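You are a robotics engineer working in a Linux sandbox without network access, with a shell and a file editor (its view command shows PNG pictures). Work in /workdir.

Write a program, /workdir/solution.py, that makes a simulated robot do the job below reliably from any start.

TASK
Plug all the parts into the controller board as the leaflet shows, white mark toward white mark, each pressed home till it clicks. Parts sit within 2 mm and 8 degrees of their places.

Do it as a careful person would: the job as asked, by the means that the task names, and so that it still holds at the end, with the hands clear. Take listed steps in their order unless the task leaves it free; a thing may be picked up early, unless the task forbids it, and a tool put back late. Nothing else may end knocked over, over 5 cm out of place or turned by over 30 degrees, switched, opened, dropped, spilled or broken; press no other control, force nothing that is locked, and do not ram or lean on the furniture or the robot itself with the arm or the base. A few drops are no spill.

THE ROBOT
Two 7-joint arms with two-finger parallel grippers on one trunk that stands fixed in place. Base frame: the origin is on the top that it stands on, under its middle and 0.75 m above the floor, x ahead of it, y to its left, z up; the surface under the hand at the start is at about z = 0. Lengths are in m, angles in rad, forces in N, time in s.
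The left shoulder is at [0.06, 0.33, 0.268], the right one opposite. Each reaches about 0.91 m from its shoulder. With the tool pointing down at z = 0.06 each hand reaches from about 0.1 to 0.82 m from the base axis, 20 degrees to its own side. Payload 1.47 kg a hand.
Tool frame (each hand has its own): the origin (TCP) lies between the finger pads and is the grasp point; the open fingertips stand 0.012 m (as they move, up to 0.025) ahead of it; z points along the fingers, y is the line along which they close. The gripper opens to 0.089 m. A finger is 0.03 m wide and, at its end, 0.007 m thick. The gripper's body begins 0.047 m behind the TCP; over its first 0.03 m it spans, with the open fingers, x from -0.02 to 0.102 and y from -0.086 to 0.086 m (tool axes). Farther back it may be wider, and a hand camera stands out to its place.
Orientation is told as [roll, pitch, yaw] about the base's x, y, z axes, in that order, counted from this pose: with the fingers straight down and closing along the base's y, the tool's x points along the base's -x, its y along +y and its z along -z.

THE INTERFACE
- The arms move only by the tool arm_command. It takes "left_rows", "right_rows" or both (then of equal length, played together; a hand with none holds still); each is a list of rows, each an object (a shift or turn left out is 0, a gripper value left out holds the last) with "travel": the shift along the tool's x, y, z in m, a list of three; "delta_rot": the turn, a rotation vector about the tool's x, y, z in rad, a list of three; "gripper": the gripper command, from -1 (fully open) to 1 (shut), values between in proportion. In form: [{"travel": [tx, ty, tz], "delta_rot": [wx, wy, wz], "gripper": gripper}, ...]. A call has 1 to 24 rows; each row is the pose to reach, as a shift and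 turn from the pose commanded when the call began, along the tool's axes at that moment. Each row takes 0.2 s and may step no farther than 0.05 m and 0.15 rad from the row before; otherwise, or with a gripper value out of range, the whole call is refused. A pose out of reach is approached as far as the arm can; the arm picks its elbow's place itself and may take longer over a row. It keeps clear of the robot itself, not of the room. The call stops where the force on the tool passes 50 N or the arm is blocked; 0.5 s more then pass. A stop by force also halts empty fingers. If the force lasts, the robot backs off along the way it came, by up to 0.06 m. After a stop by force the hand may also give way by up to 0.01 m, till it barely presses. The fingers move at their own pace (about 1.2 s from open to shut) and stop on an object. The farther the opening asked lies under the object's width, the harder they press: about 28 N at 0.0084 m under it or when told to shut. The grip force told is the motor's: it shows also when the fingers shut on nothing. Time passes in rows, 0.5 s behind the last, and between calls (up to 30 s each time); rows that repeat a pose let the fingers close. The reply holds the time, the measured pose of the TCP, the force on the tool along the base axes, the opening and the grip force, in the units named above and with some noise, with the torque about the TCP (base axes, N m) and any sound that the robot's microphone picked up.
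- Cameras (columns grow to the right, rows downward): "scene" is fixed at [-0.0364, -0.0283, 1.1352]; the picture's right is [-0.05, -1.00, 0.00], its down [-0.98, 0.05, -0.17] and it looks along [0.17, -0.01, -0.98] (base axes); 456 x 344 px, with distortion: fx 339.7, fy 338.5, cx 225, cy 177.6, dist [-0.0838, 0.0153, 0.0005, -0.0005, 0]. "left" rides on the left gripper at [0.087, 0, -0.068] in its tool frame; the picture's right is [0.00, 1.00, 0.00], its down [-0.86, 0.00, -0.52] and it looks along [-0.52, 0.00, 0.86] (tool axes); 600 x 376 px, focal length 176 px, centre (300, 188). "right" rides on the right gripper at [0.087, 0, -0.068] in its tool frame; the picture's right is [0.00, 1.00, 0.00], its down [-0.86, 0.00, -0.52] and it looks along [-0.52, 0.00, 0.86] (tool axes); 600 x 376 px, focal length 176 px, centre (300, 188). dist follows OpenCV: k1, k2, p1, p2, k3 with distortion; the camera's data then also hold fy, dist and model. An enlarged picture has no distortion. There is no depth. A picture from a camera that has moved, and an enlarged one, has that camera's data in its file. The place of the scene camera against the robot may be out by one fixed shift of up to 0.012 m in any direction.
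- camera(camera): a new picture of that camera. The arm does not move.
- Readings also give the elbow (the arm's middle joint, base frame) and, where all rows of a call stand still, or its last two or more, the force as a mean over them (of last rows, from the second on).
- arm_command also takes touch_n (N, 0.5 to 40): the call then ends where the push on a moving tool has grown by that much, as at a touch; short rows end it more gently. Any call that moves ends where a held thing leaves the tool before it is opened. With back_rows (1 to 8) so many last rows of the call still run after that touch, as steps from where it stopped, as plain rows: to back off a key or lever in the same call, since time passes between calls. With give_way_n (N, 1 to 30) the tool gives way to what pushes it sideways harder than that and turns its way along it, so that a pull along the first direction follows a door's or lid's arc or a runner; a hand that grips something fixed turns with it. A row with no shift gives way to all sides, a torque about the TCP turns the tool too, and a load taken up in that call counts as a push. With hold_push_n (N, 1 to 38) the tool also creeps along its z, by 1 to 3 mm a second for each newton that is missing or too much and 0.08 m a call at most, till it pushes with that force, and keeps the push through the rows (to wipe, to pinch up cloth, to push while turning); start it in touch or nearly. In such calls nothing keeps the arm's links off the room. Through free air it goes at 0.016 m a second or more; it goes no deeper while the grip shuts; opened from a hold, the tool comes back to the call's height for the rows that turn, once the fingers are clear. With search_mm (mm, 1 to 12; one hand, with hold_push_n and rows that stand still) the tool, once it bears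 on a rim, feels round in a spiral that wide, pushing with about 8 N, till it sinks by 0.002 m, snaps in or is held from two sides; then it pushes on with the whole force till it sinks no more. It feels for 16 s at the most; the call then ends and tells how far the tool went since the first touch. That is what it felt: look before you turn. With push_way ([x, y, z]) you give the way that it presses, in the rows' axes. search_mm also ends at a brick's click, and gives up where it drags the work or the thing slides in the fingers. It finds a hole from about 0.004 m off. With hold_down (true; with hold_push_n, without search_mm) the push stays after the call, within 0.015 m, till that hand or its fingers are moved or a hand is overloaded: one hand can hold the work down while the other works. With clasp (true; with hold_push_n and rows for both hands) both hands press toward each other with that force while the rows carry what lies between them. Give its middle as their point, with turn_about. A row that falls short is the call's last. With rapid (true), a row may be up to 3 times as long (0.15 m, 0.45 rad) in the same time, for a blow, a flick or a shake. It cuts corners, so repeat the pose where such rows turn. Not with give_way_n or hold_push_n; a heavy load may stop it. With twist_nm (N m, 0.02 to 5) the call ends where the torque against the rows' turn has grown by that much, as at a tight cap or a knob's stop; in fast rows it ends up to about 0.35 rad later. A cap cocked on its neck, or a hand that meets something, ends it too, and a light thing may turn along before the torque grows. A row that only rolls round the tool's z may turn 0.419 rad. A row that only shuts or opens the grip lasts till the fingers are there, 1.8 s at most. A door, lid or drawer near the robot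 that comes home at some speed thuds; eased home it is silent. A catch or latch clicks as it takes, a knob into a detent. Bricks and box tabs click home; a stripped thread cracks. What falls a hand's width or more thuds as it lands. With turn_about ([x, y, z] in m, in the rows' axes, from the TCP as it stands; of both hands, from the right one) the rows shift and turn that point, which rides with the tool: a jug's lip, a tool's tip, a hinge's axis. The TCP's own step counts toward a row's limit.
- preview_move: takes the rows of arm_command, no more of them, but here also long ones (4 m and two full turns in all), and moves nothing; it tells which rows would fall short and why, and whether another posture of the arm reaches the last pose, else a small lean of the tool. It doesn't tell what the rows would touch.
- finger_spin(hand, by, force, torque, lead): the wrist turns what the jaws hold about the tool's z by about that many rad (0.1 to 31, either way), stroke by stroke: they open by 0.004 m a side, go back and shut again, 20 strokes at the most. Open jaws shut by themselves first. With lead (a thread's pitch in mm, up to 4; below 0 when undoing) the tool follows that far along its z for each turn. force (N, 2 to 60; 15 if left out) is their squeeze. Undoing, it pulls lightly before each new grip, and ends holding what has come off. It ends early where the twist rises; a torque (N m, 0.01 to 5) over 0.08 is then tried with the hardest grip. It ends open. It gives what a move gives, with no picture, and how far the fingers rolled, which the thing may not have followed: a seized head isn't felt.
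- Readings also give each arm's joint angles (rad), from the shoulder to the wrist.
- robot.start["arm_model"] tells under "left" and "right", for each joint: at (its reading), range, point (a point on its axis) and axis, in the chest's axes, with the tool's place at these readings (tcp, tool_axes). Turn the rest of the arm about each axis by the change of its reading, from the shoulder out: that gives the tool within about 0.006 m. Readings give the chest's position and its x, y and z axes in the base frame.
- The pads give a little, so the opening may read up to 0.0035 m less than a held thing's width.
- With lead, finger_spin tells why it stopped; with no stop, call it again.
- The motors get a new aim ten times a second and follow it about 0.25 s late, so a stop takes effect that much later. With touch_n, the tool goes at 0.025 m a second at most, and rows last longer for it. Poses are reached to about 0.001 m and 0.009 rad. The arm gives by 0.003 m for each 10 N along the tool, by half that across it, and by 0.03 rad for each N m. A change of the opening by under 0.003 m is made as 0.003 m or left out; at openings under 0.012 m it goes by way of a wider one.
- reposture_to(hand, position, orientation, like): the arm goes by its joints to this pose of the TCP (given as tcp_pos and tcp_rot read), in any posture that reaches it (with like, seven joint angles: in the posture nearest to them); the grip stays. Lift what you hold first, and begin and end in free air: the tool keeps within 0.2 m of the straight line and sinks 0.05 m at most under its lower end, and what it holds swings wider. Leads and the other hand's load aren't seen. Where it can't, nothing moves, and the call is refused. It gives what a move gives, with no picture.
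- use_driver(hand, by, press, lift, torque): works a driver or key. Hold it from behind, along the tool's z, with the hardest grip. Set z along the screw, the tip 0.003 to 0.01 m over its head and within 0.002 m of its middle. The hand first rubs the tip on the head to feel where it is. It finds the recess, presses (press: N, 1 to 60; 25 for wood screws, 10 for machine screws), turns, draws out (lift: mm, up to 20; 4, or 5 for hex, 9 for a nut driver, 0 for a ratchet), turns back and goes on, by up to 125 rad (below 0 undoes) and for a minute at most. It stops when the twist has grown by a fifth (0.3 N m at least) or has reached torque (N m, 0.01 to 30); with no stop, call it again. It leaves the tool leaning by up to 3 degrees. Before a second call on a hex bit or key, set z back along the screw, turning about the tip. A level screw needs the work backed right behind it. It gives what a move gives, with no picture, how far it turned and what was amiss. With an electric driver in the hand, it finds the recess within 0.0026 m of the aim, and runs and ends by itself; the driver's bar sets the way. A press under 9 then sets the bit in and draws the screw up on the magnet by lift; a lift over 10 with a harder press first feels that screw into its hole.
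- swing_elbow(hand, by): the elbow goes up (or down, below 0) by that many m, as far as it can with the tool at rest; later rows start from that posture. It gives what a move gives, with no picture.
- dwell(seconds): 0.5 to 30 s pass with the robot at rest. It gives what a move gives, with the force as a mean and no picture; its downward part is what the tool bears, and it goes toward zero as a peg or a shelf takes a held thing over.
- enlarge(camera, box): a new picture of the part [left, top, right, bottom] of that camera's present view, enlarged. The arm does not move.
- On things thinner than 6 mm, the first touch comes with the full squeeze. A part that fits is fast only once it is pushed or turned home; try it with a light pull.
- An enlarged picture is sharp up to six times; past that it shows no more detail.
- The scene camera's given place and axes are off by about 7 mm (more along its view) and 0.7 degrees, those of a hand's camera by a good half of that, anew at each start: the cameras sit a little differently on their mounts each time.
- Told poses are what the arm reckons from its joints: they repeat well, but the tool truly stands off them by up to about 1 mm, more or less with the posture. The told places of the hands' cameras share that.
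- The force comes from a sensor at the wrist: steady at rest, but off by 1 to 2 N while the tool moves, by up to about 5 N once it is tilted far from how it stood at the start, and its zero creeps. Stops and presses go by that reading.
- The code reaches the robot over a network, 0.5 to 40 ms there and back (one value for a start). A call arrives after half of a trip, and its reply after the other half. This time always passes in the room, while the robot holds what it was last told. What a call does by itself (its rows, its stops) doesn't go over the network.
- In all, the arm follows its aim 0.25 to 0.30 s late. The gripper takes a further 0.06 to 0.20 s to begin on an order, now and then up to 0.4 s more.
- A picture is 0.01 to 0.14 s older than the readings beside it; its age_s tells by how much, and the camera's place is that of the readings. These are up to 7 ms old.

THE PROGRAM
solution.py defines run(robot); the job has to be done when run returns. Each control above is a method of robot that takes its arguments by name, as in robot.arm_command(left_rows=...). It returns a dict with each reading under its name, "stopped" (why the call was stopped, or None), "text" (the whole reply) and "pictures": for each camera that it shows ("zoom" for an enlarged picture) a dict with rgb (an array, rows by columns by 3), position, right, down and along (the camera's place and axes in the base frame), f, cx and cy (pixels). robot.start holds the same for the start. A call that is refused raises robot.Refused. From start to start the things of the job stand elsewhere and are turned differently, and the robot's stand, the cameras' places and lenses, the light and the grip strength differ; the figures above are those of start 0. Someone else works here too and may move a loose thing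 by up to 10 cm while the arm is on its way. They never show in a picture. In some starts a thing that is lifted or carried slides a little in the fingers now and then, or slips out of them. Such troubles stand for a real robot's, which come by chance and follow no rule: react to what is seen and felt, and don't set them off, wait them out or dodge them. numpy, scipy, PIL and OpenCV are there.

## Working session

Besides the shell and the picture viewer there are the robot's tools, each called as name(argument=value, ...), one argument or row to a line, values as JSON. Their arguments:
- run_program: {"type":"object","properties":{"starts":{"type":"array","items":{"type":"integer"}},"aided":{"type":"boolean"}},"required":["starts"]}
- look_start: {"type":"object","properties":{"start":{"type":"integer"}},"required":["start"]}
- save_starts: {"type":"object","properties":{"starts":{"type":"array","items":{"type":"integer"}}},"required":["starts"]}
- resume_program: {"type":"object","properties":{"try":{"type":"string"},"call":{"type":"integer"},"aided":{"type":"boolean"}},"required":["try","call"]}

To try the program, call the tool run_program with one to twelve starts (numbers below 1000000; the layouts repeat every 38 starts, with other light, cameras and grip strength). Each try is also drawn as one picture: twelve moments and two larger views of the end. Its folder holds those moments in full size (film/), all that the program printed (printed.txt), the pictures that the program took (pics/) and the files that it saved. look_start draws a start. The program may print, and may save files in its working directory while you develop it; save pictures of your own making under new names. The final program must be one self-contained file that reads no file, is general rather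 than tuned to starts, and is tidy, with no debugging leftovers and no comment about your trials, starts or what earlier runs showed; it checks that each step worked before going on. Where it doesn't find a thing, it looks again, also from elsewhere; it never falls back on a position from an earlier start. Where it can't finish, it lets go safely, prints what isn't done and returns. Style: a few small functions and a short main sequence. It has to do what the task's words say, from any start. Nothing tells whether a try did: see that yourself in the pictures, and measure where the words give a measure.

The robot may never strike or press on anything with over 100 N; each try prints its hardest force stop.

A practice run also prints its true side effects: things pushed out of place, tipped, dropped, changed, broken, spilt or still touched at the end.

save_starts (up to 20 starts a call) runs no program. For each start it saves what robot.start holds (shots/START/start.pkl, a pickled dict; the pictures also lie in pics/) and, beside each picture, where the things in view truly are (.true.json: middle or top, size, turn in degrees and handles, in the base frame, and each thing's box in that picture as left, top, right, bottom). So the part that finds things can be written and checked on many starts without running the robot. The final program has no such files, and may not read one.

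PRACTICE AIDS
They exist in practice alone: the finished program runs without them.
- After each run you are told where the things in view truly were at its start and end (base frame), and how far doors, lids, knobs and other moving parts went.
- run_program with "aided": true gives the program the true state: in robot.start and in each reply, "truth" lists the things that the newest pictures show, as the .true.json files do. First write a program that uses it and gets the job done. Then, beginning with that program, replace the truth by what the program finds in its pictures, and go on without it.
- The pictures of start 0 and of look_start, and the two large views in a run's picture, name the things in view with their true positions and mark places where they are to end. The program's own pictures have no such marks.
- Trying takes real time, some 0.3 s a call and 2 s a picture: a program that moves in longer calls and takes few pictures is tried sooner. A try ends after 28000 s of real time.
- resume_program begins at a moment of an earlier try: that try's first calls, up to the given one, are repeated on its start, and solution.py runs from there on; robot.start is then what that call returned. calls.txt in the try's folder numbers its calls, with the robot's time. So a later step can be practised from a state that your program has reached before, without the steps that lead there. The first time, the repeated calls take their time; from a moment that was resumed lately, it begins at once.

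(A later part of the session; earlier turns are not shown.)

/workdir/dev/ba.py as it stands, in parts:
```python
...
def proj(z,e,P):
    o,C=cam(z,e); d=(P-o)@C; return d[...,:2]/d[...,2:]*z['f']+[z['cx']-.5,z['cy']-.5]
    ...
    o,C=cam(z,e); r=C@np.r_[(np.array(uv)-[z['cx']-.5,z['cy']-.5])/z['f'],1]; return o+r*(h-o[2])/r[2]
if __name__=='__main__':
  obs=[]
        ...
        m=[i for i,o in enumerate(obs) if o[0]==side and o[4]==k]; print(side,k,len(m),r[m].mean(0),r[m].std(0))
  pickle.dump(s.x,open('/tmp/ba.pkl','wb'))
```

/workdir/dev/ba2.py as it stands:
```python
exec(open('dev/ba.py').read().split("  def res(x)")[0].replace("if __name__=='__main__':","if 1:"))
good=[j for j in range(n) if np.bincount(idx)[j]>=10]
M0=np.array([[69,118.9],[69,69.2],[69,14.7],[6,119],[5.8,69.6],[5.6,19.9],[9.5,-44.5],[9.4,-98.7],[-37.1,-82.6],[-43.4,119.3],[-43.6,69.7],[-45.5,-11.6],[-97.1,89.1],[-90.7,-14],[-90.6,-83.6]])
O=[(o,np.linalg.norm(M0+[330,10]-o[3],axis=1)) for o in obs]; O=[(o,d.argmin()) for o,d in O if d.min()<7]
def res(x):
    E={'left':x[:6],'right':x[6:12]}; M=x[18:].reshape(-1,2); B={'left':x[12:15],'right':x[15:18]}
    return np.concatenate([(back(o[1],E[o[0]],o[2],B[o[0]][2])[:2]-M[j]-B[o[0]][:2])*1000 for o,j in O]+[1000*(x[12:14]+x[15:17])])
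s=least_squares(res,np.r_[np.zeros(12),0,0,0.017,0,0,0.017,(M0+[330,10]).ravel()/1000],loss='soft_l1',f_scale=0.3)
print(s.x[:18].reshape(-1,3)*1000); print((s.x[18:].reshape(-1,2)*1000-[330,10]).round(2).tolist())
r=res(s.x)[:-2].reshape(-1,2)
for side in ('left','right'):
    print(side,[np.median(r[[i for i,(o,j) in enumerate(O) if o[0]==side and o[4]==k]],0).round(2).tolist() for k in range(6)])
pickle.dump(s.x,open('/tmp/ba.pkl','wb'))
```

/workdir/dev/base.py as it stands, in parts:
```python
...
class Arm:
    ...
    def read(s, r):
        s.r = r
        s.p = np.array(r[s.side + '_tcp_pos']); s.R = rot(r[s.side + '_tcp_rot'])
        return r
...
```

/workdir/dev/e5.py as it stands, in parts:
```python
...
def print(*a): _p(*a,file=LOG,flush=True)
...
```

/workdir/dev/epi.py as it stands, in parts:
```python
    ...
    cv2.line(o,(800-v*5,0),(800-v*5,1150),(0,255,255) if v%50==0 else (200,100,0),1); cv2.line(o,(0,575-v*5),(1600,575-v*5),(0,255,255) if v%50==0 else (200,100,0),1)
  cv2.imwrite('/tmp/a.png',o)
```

```bash
cd /workdir
cat > dev/col.py <<'E'
import pickle,json,numpy as np,cv2,collections
np.set_printoptions(precision=2,suppress=True,linewidth=170)
S=collections.defaultdict(list); tiles=[]
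for s in range(40):
    d=pickle.load(open(f'shots/{s}/start.pkl','rb'))
    for c in ('left','right'):
        z=d['pictures'][c]; im=z['rgb'].astype('f4')
        def at(P,r=1):
            v=np.array(P)-z['position']; dd=v@z['along']; u=int(z['cx']+z['f']*(v@z['right'])/dd); w=int(z['cy']+z['f']*(v@z['down'])/dd)
            if 8<u<592 and 8<w<205: return im[w-r:w+r+1,u-r:u+r+1].reshape(-1,3).mean(0)
        body=np.median(im[340:370,200:400].reshape(-1,3),0); S['body'].append(body)
        for t in json.load(open(f'shots/{s}/pics/000_{c}.true.json'))['things']:
            if 'controller' in t['name']: continue
            p=at(t['centre']); q=at(np.array(t['centre'])*[1,1,0]+[-0.035,0,0.003],2)
            if p is not None: S[t['name']].append(p)
            if q is not None and t['foot_top_z'][0]>0.003 and .25<t['centre'][0]: S['tray'].append(q)
            q=at([t['centre'][0]*0+0.165,t['centre'][1]*.3,0],2)
            if q is not None: S['table'].append(q)
for k,v in S.items():
    v=np.array(v); h=cv2.cvtColor(v[None].astype('f4'),cv2.COLOR_RGB2HSV)[0]; h[:,0]=(h[:,0]+40)%360-40
    print(k.ljust(25),len(v),'H',np.percentile(h[:,0],[5,25,50,75,95]).round(),'S',np.percentile(h[:,1],[5,50,95]),'V',np.percentile(h[:,2],[5,50,95]).round())
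v=np.array(S['body']); print(np.percentile(v/v[:,1:2],[0,5,50,95,100],axis=0))
v=np.array(S['tray']); print(np.percentile(v/v[:,1:2],[5,50,95],axis=0))
E
python3 dev/col.py
```

```text
body                      80 H [ 32.  52.  85. 168. 212.] S [0.01 0.06 0.32] V [ 91. 182. 232.]
plug-in relay             195 H [212. 219. 220. 221. 224.] S [0.11 0.67 0.77] V [ 99. 220. 254.]
tray                      509 H [ 43. 139. 186. 202. 216.] S [0.02 0.06 0.25] V [103. 148. 185.]
smoothing capacitor       110 H [14. 20. 22. 23. 34.] S [0.02 0.33 0.53] V [ 66. 133. 221.]
two-way terminal plug     53 H [124. 132. 134. 137. 144.] S [0.29 0.47 0.66] V [ 97. 188. 239.]
three-way terminal plug   30 H [127. 131. 134. 136. 143.] S [0.37 0.51 0.58] V [125. 188. 235.]
four-way terminal plug    65 H [128. 132. 134. 137. 141.] S [0.44 0.55 0.63] V [114. 178. 217.]
yellow plug-in fuse       71 H [48. 50. 53. 56. 60.] S [0.25 0.64 0.8 ] V [158. 241. 255.]
motor driver module       62 H [-2.  3.  4.  6. 22.] S [0.07 0.51 0.78] V [ 45. 146. 253.]
plug-in buzzer            64 H [ 24.  39.  50.  82. 209.] S [0.02 0.11 0.34] V [ 35.  88. 192.]
display module            23 H [ 65.  71.  73.  81. 224.] S [0.28 0.51 0.56] V [113. 192. 212.]
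orange pointer knob       45 H [23. 27. 30. 35. 42.] S [0.21 0.43 0.78] V [122. 238. 253.]
red plug-in fuse          17 H [-3.  1.  3.  5. 39.] S [0.05 0.35 0.67] V [173. 231. 255.]
table                     134 H [ 33. 140. 146. 151. 203.] S [0.01 0.21 0.34] V [ 82. 112. 206.]
processor module          15 H [ 25. 205. 250. 262. 273.] S [0.01 0.06 0.37] V [ 81. 211. 254.]
[[0.68 1.   0.86]
 [0.75 1.   0.89]
 [0.99 1.   0.96]
 [1.04 1.   1.16]
 [1.13 1.   1.22]]
[[0.88 1.   0.95]
 [0.96 1.   1.  ]
 [1.02 1.   1.13]]
```

```bash
cd /workdir; cat > dev/dims.py <<'E'
# overlay wire frames of guessed shapes on orthographic-like rectifications, to measure sizes
exec(open('dev/ba.py').read().split("if __name__")[0])
import sys
x=pickle.load(open('/tmp/ba.pkl','rb')); E={'left':x[:6],'right':x[6:12]}
out=pickle.load(open('runs/005_start0/out.pkl','rb'))
def plane(name,k,o,u,v,half=22,s=11):
    z=[t[2] for t in out if t[0]==name and t[1]==k][0]; side='left' if name in('relay','relay2','plug3','driver','display') else 'right'
    a=(np.arange(2*half*s)+.5)/s-half; U,V=np.meshgrid(a,-a)
    P=(np.array(o)+U[...,None]*u+V[...,None]*v)/1000
    uv=proj(z,E[side],P).astype('f4'); im=cv2.remap(z['rgb'],uv[...,0],uv[...,1],cv2.INTER_CUBIC)
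    im=(255*(im/255.)**.75).astype('u1')[...,::-1].copy()
    for t in range(-half,half+1):
        p=(t+half)*s
        if t%5==0:
            ov=im.copy(); cv2.line(ov,(p,0),(p,9999),(0,255,255),1); cv2.line(ov,(0,p),(9999,p),(0,255,255),1); im=cv2.addWeighted(im,.6 if t%10==0 else .8,ov,.4 if t%10==0 else .2,0)
        cv2.line(im,(p,0),(p,5),(0,0,0)); cv2.line(im,(0,p),(5,p),(0,0,0))
    cv2.putText(im,name,(10,25),0,.6,(0,0,255),2)
    return im
def d(a): a=np.radians(a); return np.array([np.cos(a),np.sin(a),0])
Z=np.array([0,0,1.])
ims=[]
# name, centre, direction of the part's top, half thickness
for n,c,up,h in (('relay',(282,244,16),210,11),('plug4',(300,-238,12.5),116,7.5),('plug3',(252,394,12.5),-55,7.5),('driver',(357,281,13.5),231,8.2),('cap',(386,-195,16),69,0),('fuse',(203,-413,9),246,3.5),('knob',(227,-252,14),90,9),('buzzer',(372,-305,14.5),90,9.5)):
    ims.append(plane(n,0,np.array(c)+h*Z,np.cross(d(up),Z),d(up)))
ims.append(plane('relay',2,np.array((282,244,16))+17*d(210),np.cross(Z,d(210)),Z))
ims.append(plane('plug4',2,np.array((300,-238,12.5))+12*d(116),np.cross(Z,d(116)),Z))
ims.append(plane('driver',2,np.array((357,281,13.5))-2.5*d(231),np.cross(Z,d(231)),Z))
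ims.append(plane('cap',3,np.array((386,-195,16))+17.5*d(69),np.cross(Z,d(69)),Z))
cv2.imwrite('/tmp/a.png',np.vstack([np.hstack(ims[i:i+4]) for i in (0,4,8)]))
ims=[plane('display',0,(224,242,23),d(-117),d(-27),33,9)]
z=pickle.load(open('runs/008_start0/out.pkl','rb'))[3][0]; out.append(('proc',0,z,0))
for h in (11,16): ims.append(plane('proc',0,(61,-145,h),d(-83),d(7),33,9))
cv2.imwrite('/tmp/b.png',np.hstack(ims))
E
python3 dev/dims.py
```

```text
(no output)
```

View /tmp/a.png

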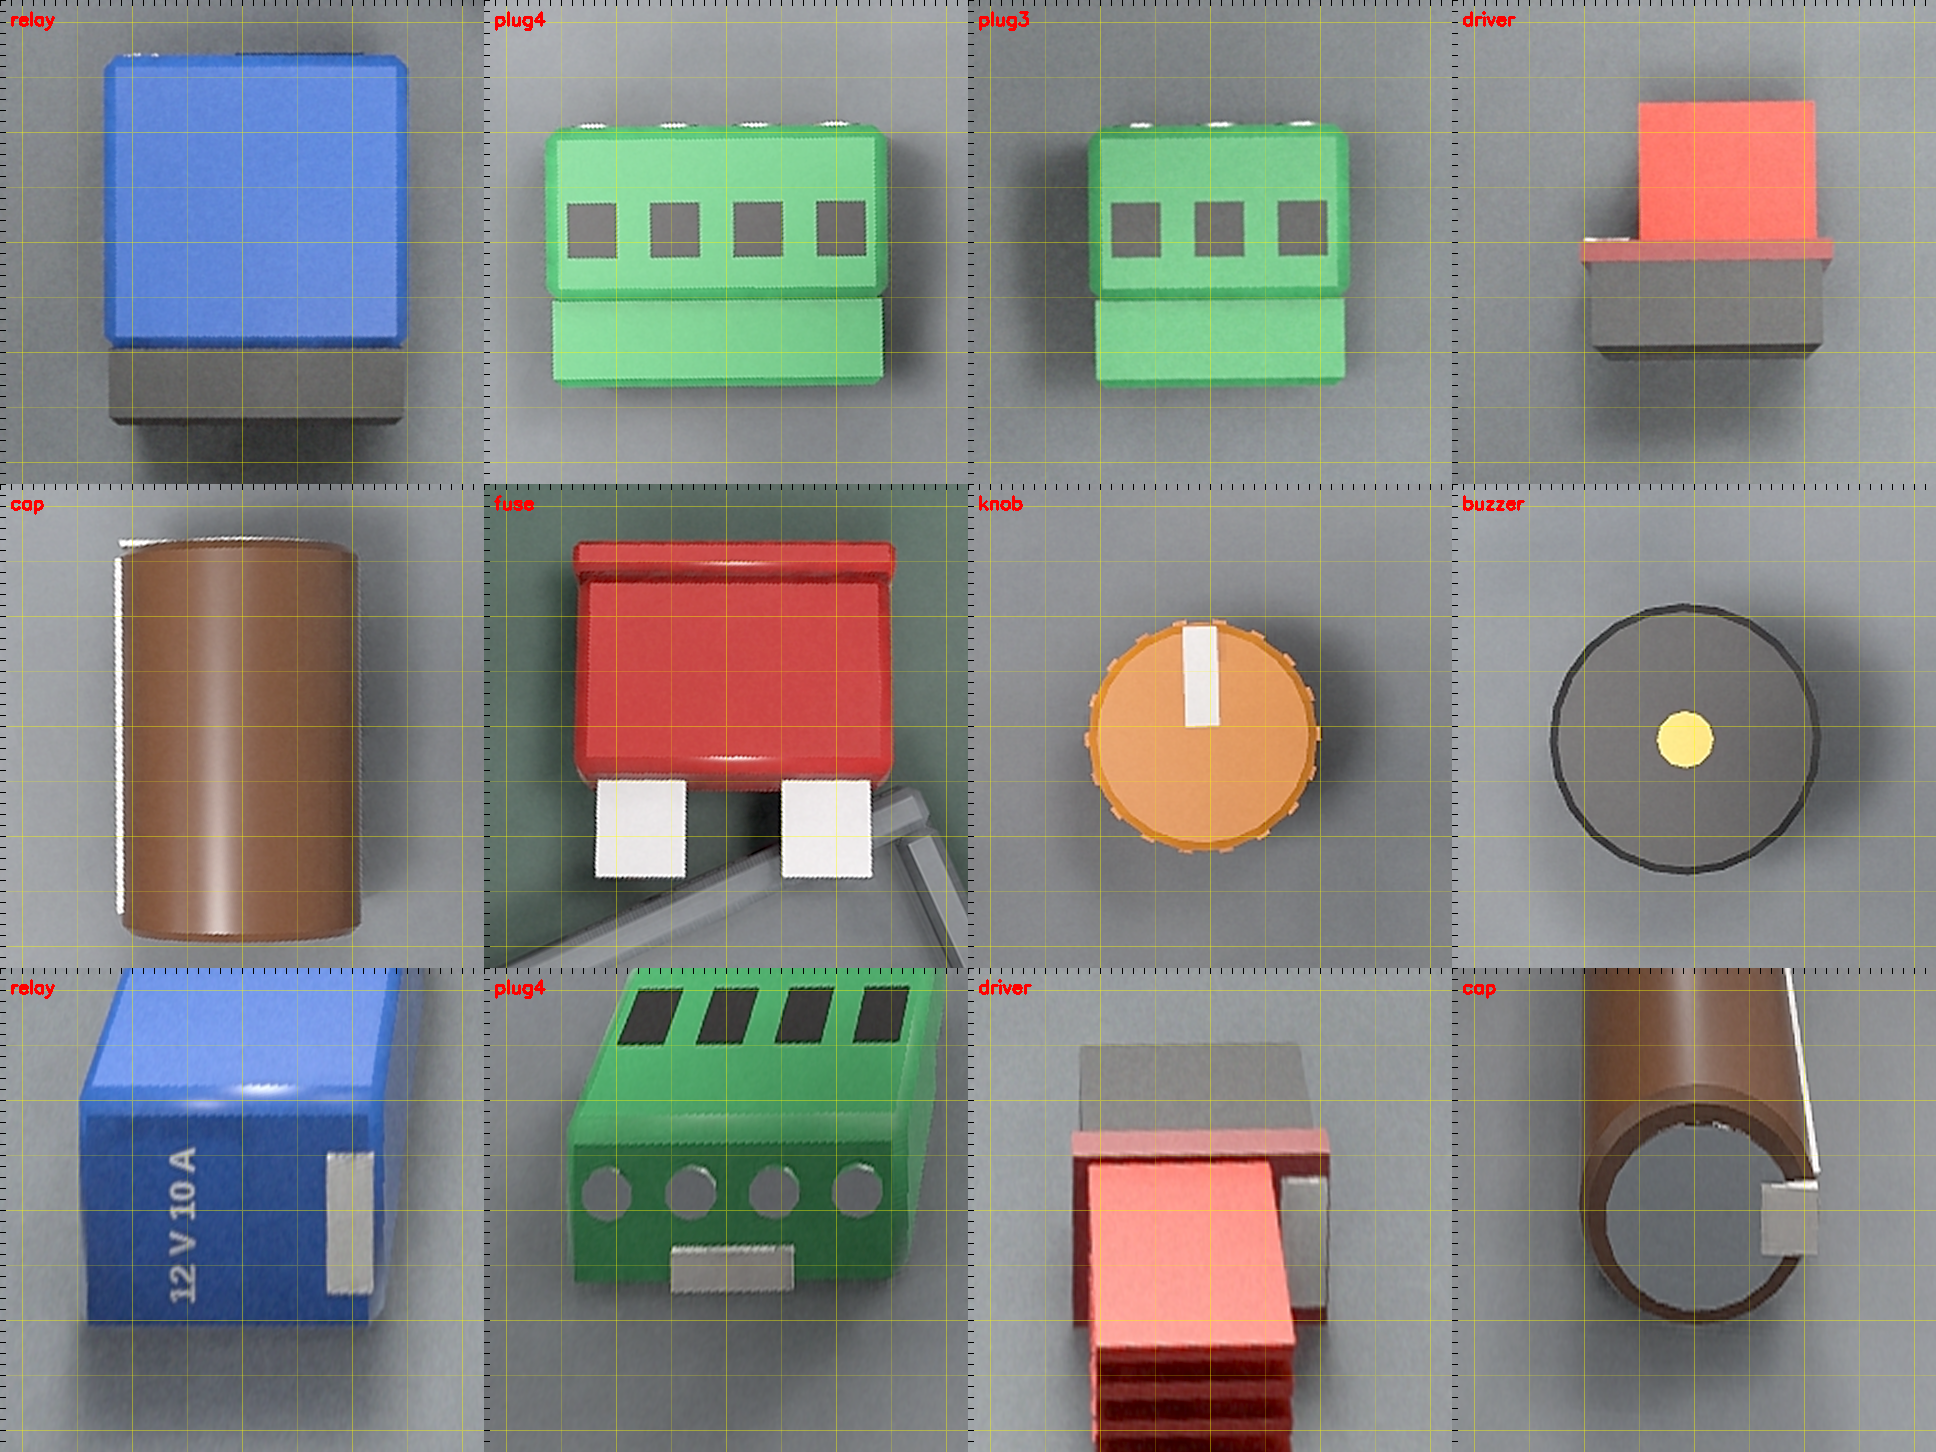

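View /tmp/b.png

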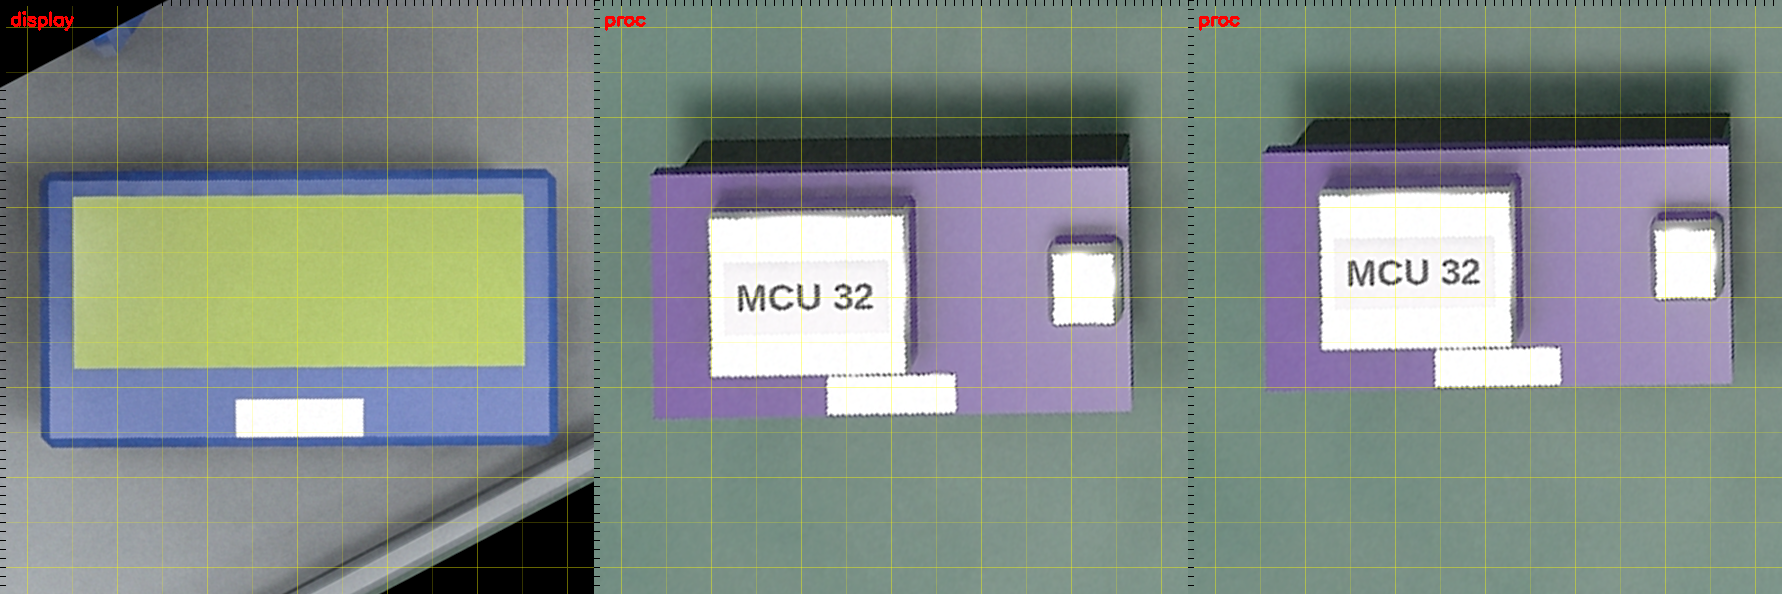

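```bash
cd /workdir && ls && cat dev/base.py dev/kin.py && ls runs
```

```text
dev
pics
runs
shots
solution.py
st.py
start0
tl.py
import numpy as np, cv2, os, sys, time, pickle
from scipy.spatial.transform import Rotation as Rot
DOWN = np.diag([-1.0, 1.0, -1.0])
def rot(rpy): return Rot.from_euler('xyz', rpy).as_matrix() @ DOWN
class Arm:
    def __init__(s, robot, side):
        s.robot, s.side = robot, side
        s.read(robot.start)
    def read(s, r):
        s.r = r
        s.p = np.array(r[s.side + '_tcp_pos']); s.R = rot(r[s.side + '_tcp_rot'])
        return r
    def go(s, p, R=None, grip=None, step=0.045, **kw):
        R = s.R if R is None else R
        while True:
            d = s.R.T @ (np.array(p) - s.p); w = Rot.from_matrix(s.R.T @ R).as_rotvec()
            n = int(max(1, np.ceil(np.linalg.norm(d) / step), np.ceil(np.linalg.norm(w) / 0.14)))
            rows = [dict(travel=list(d * k / n), delta_rot=list(w * k / n)) for k in range(1, min(n, 24) + 1)]
            if grip is not None:
                for r in rows: r['gripper'] = grip
            r = s.read(s.robot.arm_command(**{s.side + '_rows': rows}, **kw))
            if n <= 24 or r['stopped']: return r
    def look(s, target, dist, R):
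        along = R @ np.array([-0.517, 0, 0.856])
        return s.go(np.array(target) - along * dist - R @ np.array([0.087, 0, -0.068]), R)
    def zoom(s, target, k, name=None):
        c = s.p + s.R @ np.array([0.087, 0, -0.068])
        v = s.R.T @ (np.array(target) - c)
        z = v @ np.array([-0.517, 0, 0.856]); u = 300 + 175.7 * v[1] / z; w = 188 + 175.7 * (v @ np.array([-0.856, 0, -0.517])) / z
        u = np.clip(u, 300/k, 600-300/k); w = np.clip(w, 188/k, 376-188/k)
        box = [int(u - 300 / k), int(w - 188 / k), int(u + 300 / k), int(w + 188 / k)]
        r = s.robot.enlarge(camera=s.side, box=box)
        return r['pictures']['zoom']
SHOULDER = {'left': np.array([0.06, 0.33, 0.268]), 'right': np.array([0.06, -0.33, 0.268])}
SIGN = {'left': np.array([-1, 1, -1, 1, -1, 1, -1.]), 'right': np.ones(7)}
UPPER, FORE, HAND = np.array([0.0525, 0, 0.293]), np.array([-0.0775, 0, 0.3425]), np.array([-0.076, 0, 0.2468])
LOW = np.array([-3.054, -2.024, -3.054, -0.05, -3.054, -1.658, -3.054]); HIGH = np.array([3.054, 2.059, 3.054, 3.159, 3.054, 3.106, 3.054])
def turn(axis, a):
    a = np.asarray(a, float); R = np.zeros(a.shape + (3, 3)); i, j = (axis + 1) % 3, (axis + 2) % 3
    R[..., axis, axis] = 1; R[..., i, i] = R[..., j, j] = np.cos(a); R[..., j, i] = np.sin(a); R[..., i, j] = -np.sin(a)
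    return R
def wrap(a): return (a + np.pi) % (2 * np.pi) - np.pi
def fk(side, q):
    q = np.asarray(q) * SIGN[side]
    R3 = turn(2, q[..., 0]) @ turn(1, q[..., 1]) @ turn(2, q[..., 2]); R4 = R3 @ turn(1, q[..., 3])
    R6 = R4 @ turn(2, q[..., 4]) @ turn(1, q[..., 5])
    e = SHOULDER[side] + R3 @ UPPER; w = e + R4 @ FORE
    return e, w, w + R6 @ HAND, R6 @ turn(2, q[..., 6] + np.pi)
def ik(side, p, R):
    q7 = np.tile(np.linspace(-3, 3, 121), 2); br = np.repeat([1, -1], 121)
    R6 = R @ turn(2, np.pi - q7); d = p - R6 @ HAND - SHOULDER[side]
    a, b = np.linalg.norm(UPPER), np.linalg.norm(FORE)
    with np.errstate(invalid='ignore'):
        q4 = 0.3998 + np.arccos(((d ** 2).sum(1) - a * a - b * b) / (2 * a * b))
        v = turn(1, -q4) @ UPPER + FORE; u = np.einsum('nji,nj->ni', R6, d)
        q6 = br * np.arccos(v[:, 2] / np.hypot(u[:, 0], u[:, 2])) - np.arctan2(u[:, 0], u[:, 2])
    q5 = np.pi - np.arctan2(u[:, 1], u[:, 0] * np.cos(q6) + u[:, 2] * np.sin(q6))
    R3 = R6 @ turn(1, -q6) @ turn(2, -q5) @ turn(1, -q4)
    q = np.stack([np.arctan2(R3[:, 1, 2], R3[:, 0, 2]), np.arccos(np.clip(R3[:, 2, 2],-1,1)), np.arctan2(R3[:, 2, 1], -R3[:, 2, 0]), q4, q5, q6, q7], 1)
    q = np.vstack([q, q * [1, -1, 1, 1, 1, 1, 1] + [np.pi, 0, np.pi, 0, 0, 0, 0]])
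    q = (wrap(q - [0,0,0,1.5,0,0,0]) + [0,0,0,1.5,0,0,0]) * SIGN[side]
    return q[((q > LOW + 0.05) & (q < HIGH - 0.05)).all(1)]
def best(side, p, R):
    q = ik(side, np.array(p), R)
    if not len(q): return None
    m = np.minimum(q - LOW, HIGH - q)
    c = q[:, 2] ** 2 + q[:, 4] ** 2 + 0.2*q[:,0]**2 + 4 * (np.maximum(0.6 - m, 0) ** 2).sum(1)
    return q[c.argmin()]
def rp(A, p, R):
    q = best(A.side, p, R)
    if q is None: print('no ik', p); return None
    try:
        r = A.read(A.robot.reposture_to(hand=A.side, position=[float(x) for x in p], orientation=[float(x) for x in Rot.from_matrix(R @ DOWN).as_euler('xyz')], like=[float(x) for x in q]))
        print('rp', np.round(p,3), q.round(2), r[A.side + '_joint angles'], r['time_s'], r['stopped']); return r
    except A.robot.Refused as e: print('refused', p, q.round(2), e)
def rlook(A, target, dist, R):
    return rp(A, np.array(target) - R @ np.array([-0.517, 0, 0.856]) * dist - R @ np.array([0.087, 0, -0.068]), R)
def short(r,s):
    return (r.get('time_s'),r.get(s+'_tcp_pos'),r.get(s+'_tcp_rot'),r.get(s+'_force'),r.get(s+'_grip_width'),r.get(s+'_grip_force'),r['stopped'],[l for l in r['text'].split('\n') if not l.startswith(('left_','right_','chest','time_s')) and 'joints allow' not in l])
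002_start1
004_start0
005_start0
006_start0
007_start0
008_start0
008_start38
009_start0
```

```bash
cd /workdir && cat dev/ba.py dev/ba2.py dev/epi.py dev/e5.py tl.py; python3 tl.py 0
```

```text
import pickle,numpy as np,cv2
from scipy.spatial.transform import Rotation as Rot
from scipy.optimize import least_squares
np.set_printoptions(precision=2,suppress=True,linewidth=170)
out=pickle.load(open('runs/006_start0/out.pkl','rb'))
def cam(z,e):
    C=np.array([z['right'],z['down'],z['along']]).T; u,_,v=np.linalg.svd(C); C=u@v
    return z['position']+C@e[:3], C@Rot.from_rotvec(e[3:]).as_matrix()
def proj(z,e,P):
    o,C=cam(z,e); d=(P-o)@C; return d[...,:2]/d[...,2:]*z['f']+[z['cx']-.5,z['cy']-.5]
def back(z,e,uv,h):
    o,C=cam(z,e); r=C@np.r_[(np.array(uv)-[z['cx']-.5,z['cy']-.5])/z['f'],1]; return o+r*(h-o[2])/r[2]
if __name__=='__main__':
  obs=[]
  for side,k,z,r in out:
    im=cv2.GaussianBlur(z['rgb'],(0,0),0.8); m=im.min(2)
    top=cv2.morphologyEx(m,cv2.MORPH_TOPHAT,np.ones((35,35),'u1'))
    n,lab,st,c=cv2.connectedComponentsWithStats((top>75).astype('u1'))
    for i in range(1,n):
        if st[i,4]<60 or st[i,0]==0 or st[i,1]==0 or st[i,0]+st[i,2]>=600 or st[i,1]+st[i,3]>=376: continue
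        ys,xs=np.nonzero(lab==i); hull=cv2.convexHull(np.c_[xs,ys])[:,0]
        W=np.array([back(z,np.zeros(6),h,0.016)[:2] for h in hull])*1000
        (cx,cy),(a,b),ang=cv2.minAreaRect(W.astype('f4'))
        if 9<max(a,b)<14 and 3.5<min(a,b)<6 and st[i,4]>0.85*cv2.contourArea(hull): obs.append((side,z,c[i],np.array([cx,cy]),k,max(a,b),min(a,b)))
  cl=[]; idx=[]
  for o in obs:
    for j,c in enumerate(cl):
        if np.linalg.norm(c-o[3])<16: idx.append(j); break
    else: cl.append(o[3]); idx.append(len(cl)-1)
  n=len(cl); print(len(obs),n,np.bincount(idx),np.median([o[5:] for o in obs],0))
  def res(x):
    E={'left':x[:6],'right':x[6:12]}; M=x[13:].reshape(-1,2)
    return np.concatenate([(back(o[1],E[o[0]],o[2],x[12])[:2]-M[j])*1000 for o,j in zip(obs,idx)])
  s=least_squares(res,np.r_[np.zeros(12),0.016,np.array(cl).ravel()/1000],loss='soft_l1',f_scale=0.3)
  print(s.x[:6]*1000,s.x[6:12]*1000,s.x[12]*1000); M=s.x[13:].reshape(-1,2)*1000
  print(sorted([tuple((m-[330,10]).round(1).tolist()) for m in M],key=lambda m:(-round(m[0]/25),-m[1])))
  r=res(s.x).reshape(-1,2)
  for side in ('left','right'):
    for k in range(6):
        m=[i for i,o in enumerate(obs) if o[0]==side and o[4]==k]; print(side,k,len(m),r[m].mean(0),r[m].std(0))
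  pickle.dump(s.x,open('/tmp/ba.pkl','wb'))
exec(open('dev/ba.py').read().split("  def res(x)")[0].replace("if __name__=='__main__':","if 1:"))
good=[j for j in range(n) if np.bincount(idx)[j]>=10]
M0=np.array([[69,118.9],[69,69.2],[69,14.7],[6,119],[5.8,69.6],[5.6,19.9],[9.5,-44.5],[9.4,-98.7],[-37.1,-82.6],[-43.4,119.3],[-43.6,69.7],[-45.5,-11.6],[-97.1,89.1],[-90.7,-14],[-90.6,-83.6]])
O=[(o,np.linalg.norm(M0+[330,10]-o[3],axis=1)) for o in obs]; O=[(o,d.argmin()) for o,d in O if d.min()<7]
def res(x):
    E={'left':x[:6],'right':x[6:12]}; M=x[18:].reshape(-1,2); B={'left':x[12:15],'right':x[15:18]}
    return np.concatenate([(back(o[1],E[o[0]],o[2],B[o[0]][2])[:2]-M[j]-B[o[0]][:2])*1000 for o,j in O]+[1000*(x[12:14]+x[15:17])])
s=least_squares(res,np.r_[np.zeros(12),0,0,0.017,0,0,0.017,(M0+[330,10]).ravel()/1000],loss='soft_l1',f_scale=0.3)
print(s.x[:18].reshape(-1,3)*1000); print((s.x[18:].reshape(-1,2)*1000-[330,10]).round(2).tolist())
r=res(s.x)[:-2].reshape(-1,2)
for side in ('left','right'):
    print(side,[np.median(r[[i for i,(o,j) in enumerate(O) if o[0]==side and o[4]==k]],0).round(2).tolist() for k in range(6)])
pickle.dump(s.x,open('/tmp/ba.pkl','wb'))
# sharpest-plane search: warp several views of a socket to heights and show the mean
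exec(open('dev/ba.py').read().split("if __name__")[0])
import sys
x=pickle.load(open('/tmp/ba.pkl','rb')); E={'left':x[:6],'right':x[6:12]}; B={'left':x[12:15],'right':x[15:18]}
def ortho(side,z,c,h,half,s):
    a=(np.arange(int(2*half[1]*s))+.5)/s-half[1]; b=(np.arange(int(2*half[0]*s))+.5)/s-half[0]
    Y,X=np.meshgrid(-a,-b); P=np.stack([X+c[0]+330,Y+c[1]+10,0*X+h],-1)/1000+B[side]
    uv=proj(z,E[side],P).astype('f4'); return cv2.remap(z['rgb'],uv[...,0],uv[...,1],cv2.INTER_CUBIC).astype('f4'),((uv>0)&(uv<[599,375])).all(-1)
if __name__=='__main__':
  acc=0;w=0
  for side,k,z,r in out:
    if k==0:
        im,ok=ortho(side,z,(0,0),8.0,(115,160),5); acc=acc+im*ok[...,None]; w=w+ok[...,None]
  o=(255*(acc/np.maximum(w,1)/255).clip(0,1)**.7).astype('u1')[...,::-1].copy()
  for v in range(-150,151,10):
    cv2.line(o,(800-v*5,0),(800-v*5,1150),(0,255,255) if v%50==0 else (200,100,0),1); cv2.line(o,(0,575-v*5),(1600,575-v*5),(0,255,255) if v%50==0 else (200,100,0),1)
  cv2.imwrite('/tmp/a.png',o)
LOG=open('log.txt','w')
_p=print
def print(*a): _p(*a,file=LOG,flush=True)
def grip(w): return float(np.clip(1-w/0.0445,-1,1))
def sock(x,y,side='right'):
    a=0.0077; o={'right':(0.48,-0.67),'left':(-0.48,0.67)}[side]
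    return np.array([330+o[0]+x*np.cos(a)-y*np.sin(a),10+o[1]+y*np.cos(a)+x*np.sin(a)])/1000
def rel(A,d,n=1,hold=0,w=(0,0,0),g=None,**kw):
    d=A.R.T@np.array(d,float); w=A.R.T@np.array(w,float)
    rows=[dict(travel=list(d*min(k,n)/n),delta_rot=list(w*min(k,n)/n)) for k in range(1,n+hold+1)]
    if g is not None:
        for r in rows: r['gripper']=grip(g)
    return A.read(A.robot.arm_command(**{A.side+'_rows':rows},**kw))
def sh(tag,A):
    t=short(A.r,A.side); print(tag,*t[:6],(t[6] or '')[:60],[x[:150] for x in t[7] if not x.startswith('stopped')])
def run(robot):
    L, R = Arm(robot, 'left'), Arm(robot, 'right')
    rp(L,[0.33,0.45,0.3],rot([0,0,1.0]))
    A=R
    for name,c,yaw0,yaw1,w,zg,s in (('buzzer',(0.372,-0.305),-1.57,-1.57,0.025,0.0395,sock(-27,-100)),('knob',(0.227,-0.252),-3.14,-1.57,0.021,0.036,sock(-75.5,-85))):
        rp(A,[*c,0.11],rot([0,0,yaw0])); rel(A,[0,0,0],g=w+0.016)
        rel(A,[0,0,zg-0.11],2); sh('down',A)
        rel(A,[0,0,0],g=0); sh('shut',A)
        rel(A,[0,0,0.07],2); sh('up',A); A.zoom(A.p-[0,0,0.025],4)
        rp(A,[*s,0.09],rot([0,0,yaw1])); sh('hover',A)
        for i in range(3): A.read(robot.dwell(seconds=0.5)); sh('dwell',A)
        for i in range(4): rel(A,[0,0,-0.003]); sh('step',A)
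        A.zoom(A.p-[0,0,0.035],3)
        rel(A,[0,0,-0.04],20,touch_n=3); sh('touch',A)
        for i in range(22):
            rel(A,[0,0,-0.001],1,2); sh('push',A)
            if A.r[A.side+'_force'][2]>38: break
        A.zoom(A.p-[0,0,0.035],3)
        rel(A,[0,0,0.008],2); sh('ease',A)
        rel(A,[0,0,0.002],1,2); sh('pull',A)
        rel(A,[0,0,0],g=w+0.012); sh('open',A)
        rel(A,[0,0,0.05],2); A.zoom([*s,0.025],4)
import json,sys
for s in sys.argv[1:]:
    T={}
    for c in ['scene','left','right']:
        for t in json.load(open(f'shots/{s}/pics/000_{c}.true.json'))['things']:
            T.setdefault((t['name'],tuple(t['centre'])),[t,''])[1]+=c[0]
    print('start',s,len(T))
    for k,(t,c) in T.items():
        print('  ',t['name'].ljust(26),t['centre'],t['size'],t['yaw'],t['tilt'],t['foot_top_z'],c,{a:b for a,b in t.items() if a not in('name','centre','size','yaw','tilt','foot_top_z','box')} or '')
start 0 16
   plug-in relay              [0.393, 0.216, 0.016] [0.022, 0.028, 0.034] 5.0 90 [0.005, 0.027] slr 
   plug-in relay              [0.282, 0.244, 0.016] [0.022, 0.028, 0.034] 30.0 90 [0.005, 0.027] slr 
   plug-in relay              [0.439, -0.232, 0.016] [0.022, 0.028, 0.034] 134.0 90 [0.005, 0.027] slr 
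   smoothing capacitor        [0.386, -0.195, 0.016] [0.022, 0.022, 0.035] 159.0 90 [0.005, 0.027] slr 
   smoothing capacitor        [0.304, -0.344, 0.016] [0.022, 0.022, 0.035] -68.0 90 [0.004, 0.028] slr 
   two-way terminal plug      [0.489, 0.408, 0.008] [0.016, 0.015, 0.024] 18.0 90 [0.0, 0.015] slr 
   three-way terminal plug    [0.252, 0.394, 0.013] [0.024, 0.015, 0.024] 35.0 90 [0.005, 0.02] slr 
   four-way terminal plug     [0.3, -0.238, 0.013] [0.031, 0.015, 0.024] -154.0 90 [0.005, 0.02] slr 
   yellow plug-in fuse        [0.496, -0.115, 0.005] [0.03, 0.01, 0.031] -171.0 88 [-0.001, 0.011] slr 
   red plug-in fuse           [0.203, -0.413, 0.009] [0.03, 0.01, 0.031] -24.0 106 [0.0, 0.019] slr 
   motor driver module        [0.297, 0.514, 0.008] [0.017, 0.023, 0.023] -144.0 94 [-0.001, 0.018] slr 
   motor driver module        [0.357, 0.281, 0.013] [0.017, 0.023, 0.023] -129.0 94 [0.004, 0.023] slr 
   processor module           [0.061, -0.145, 0.008] [0.053, 0.027, 0.016] -83.0 0 [0.0, 0.016] slr 
   plug-in buzzer             [0.372, -0.305, 0.015] [0.025, 0.025, 0.019] 76.0 0 [0.005, 0.024] slr 
   display module             [0.224, 0.242, 0.014] [0.058, 0.031, 0.018] -117.0 0 [0.005, 0.023] slr 
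   orange pointer knob        [0.227, -0.252, 0.014] [0.021, 0.021, 0.018] -179.0 0 [0.005, 0.023] slr 
```

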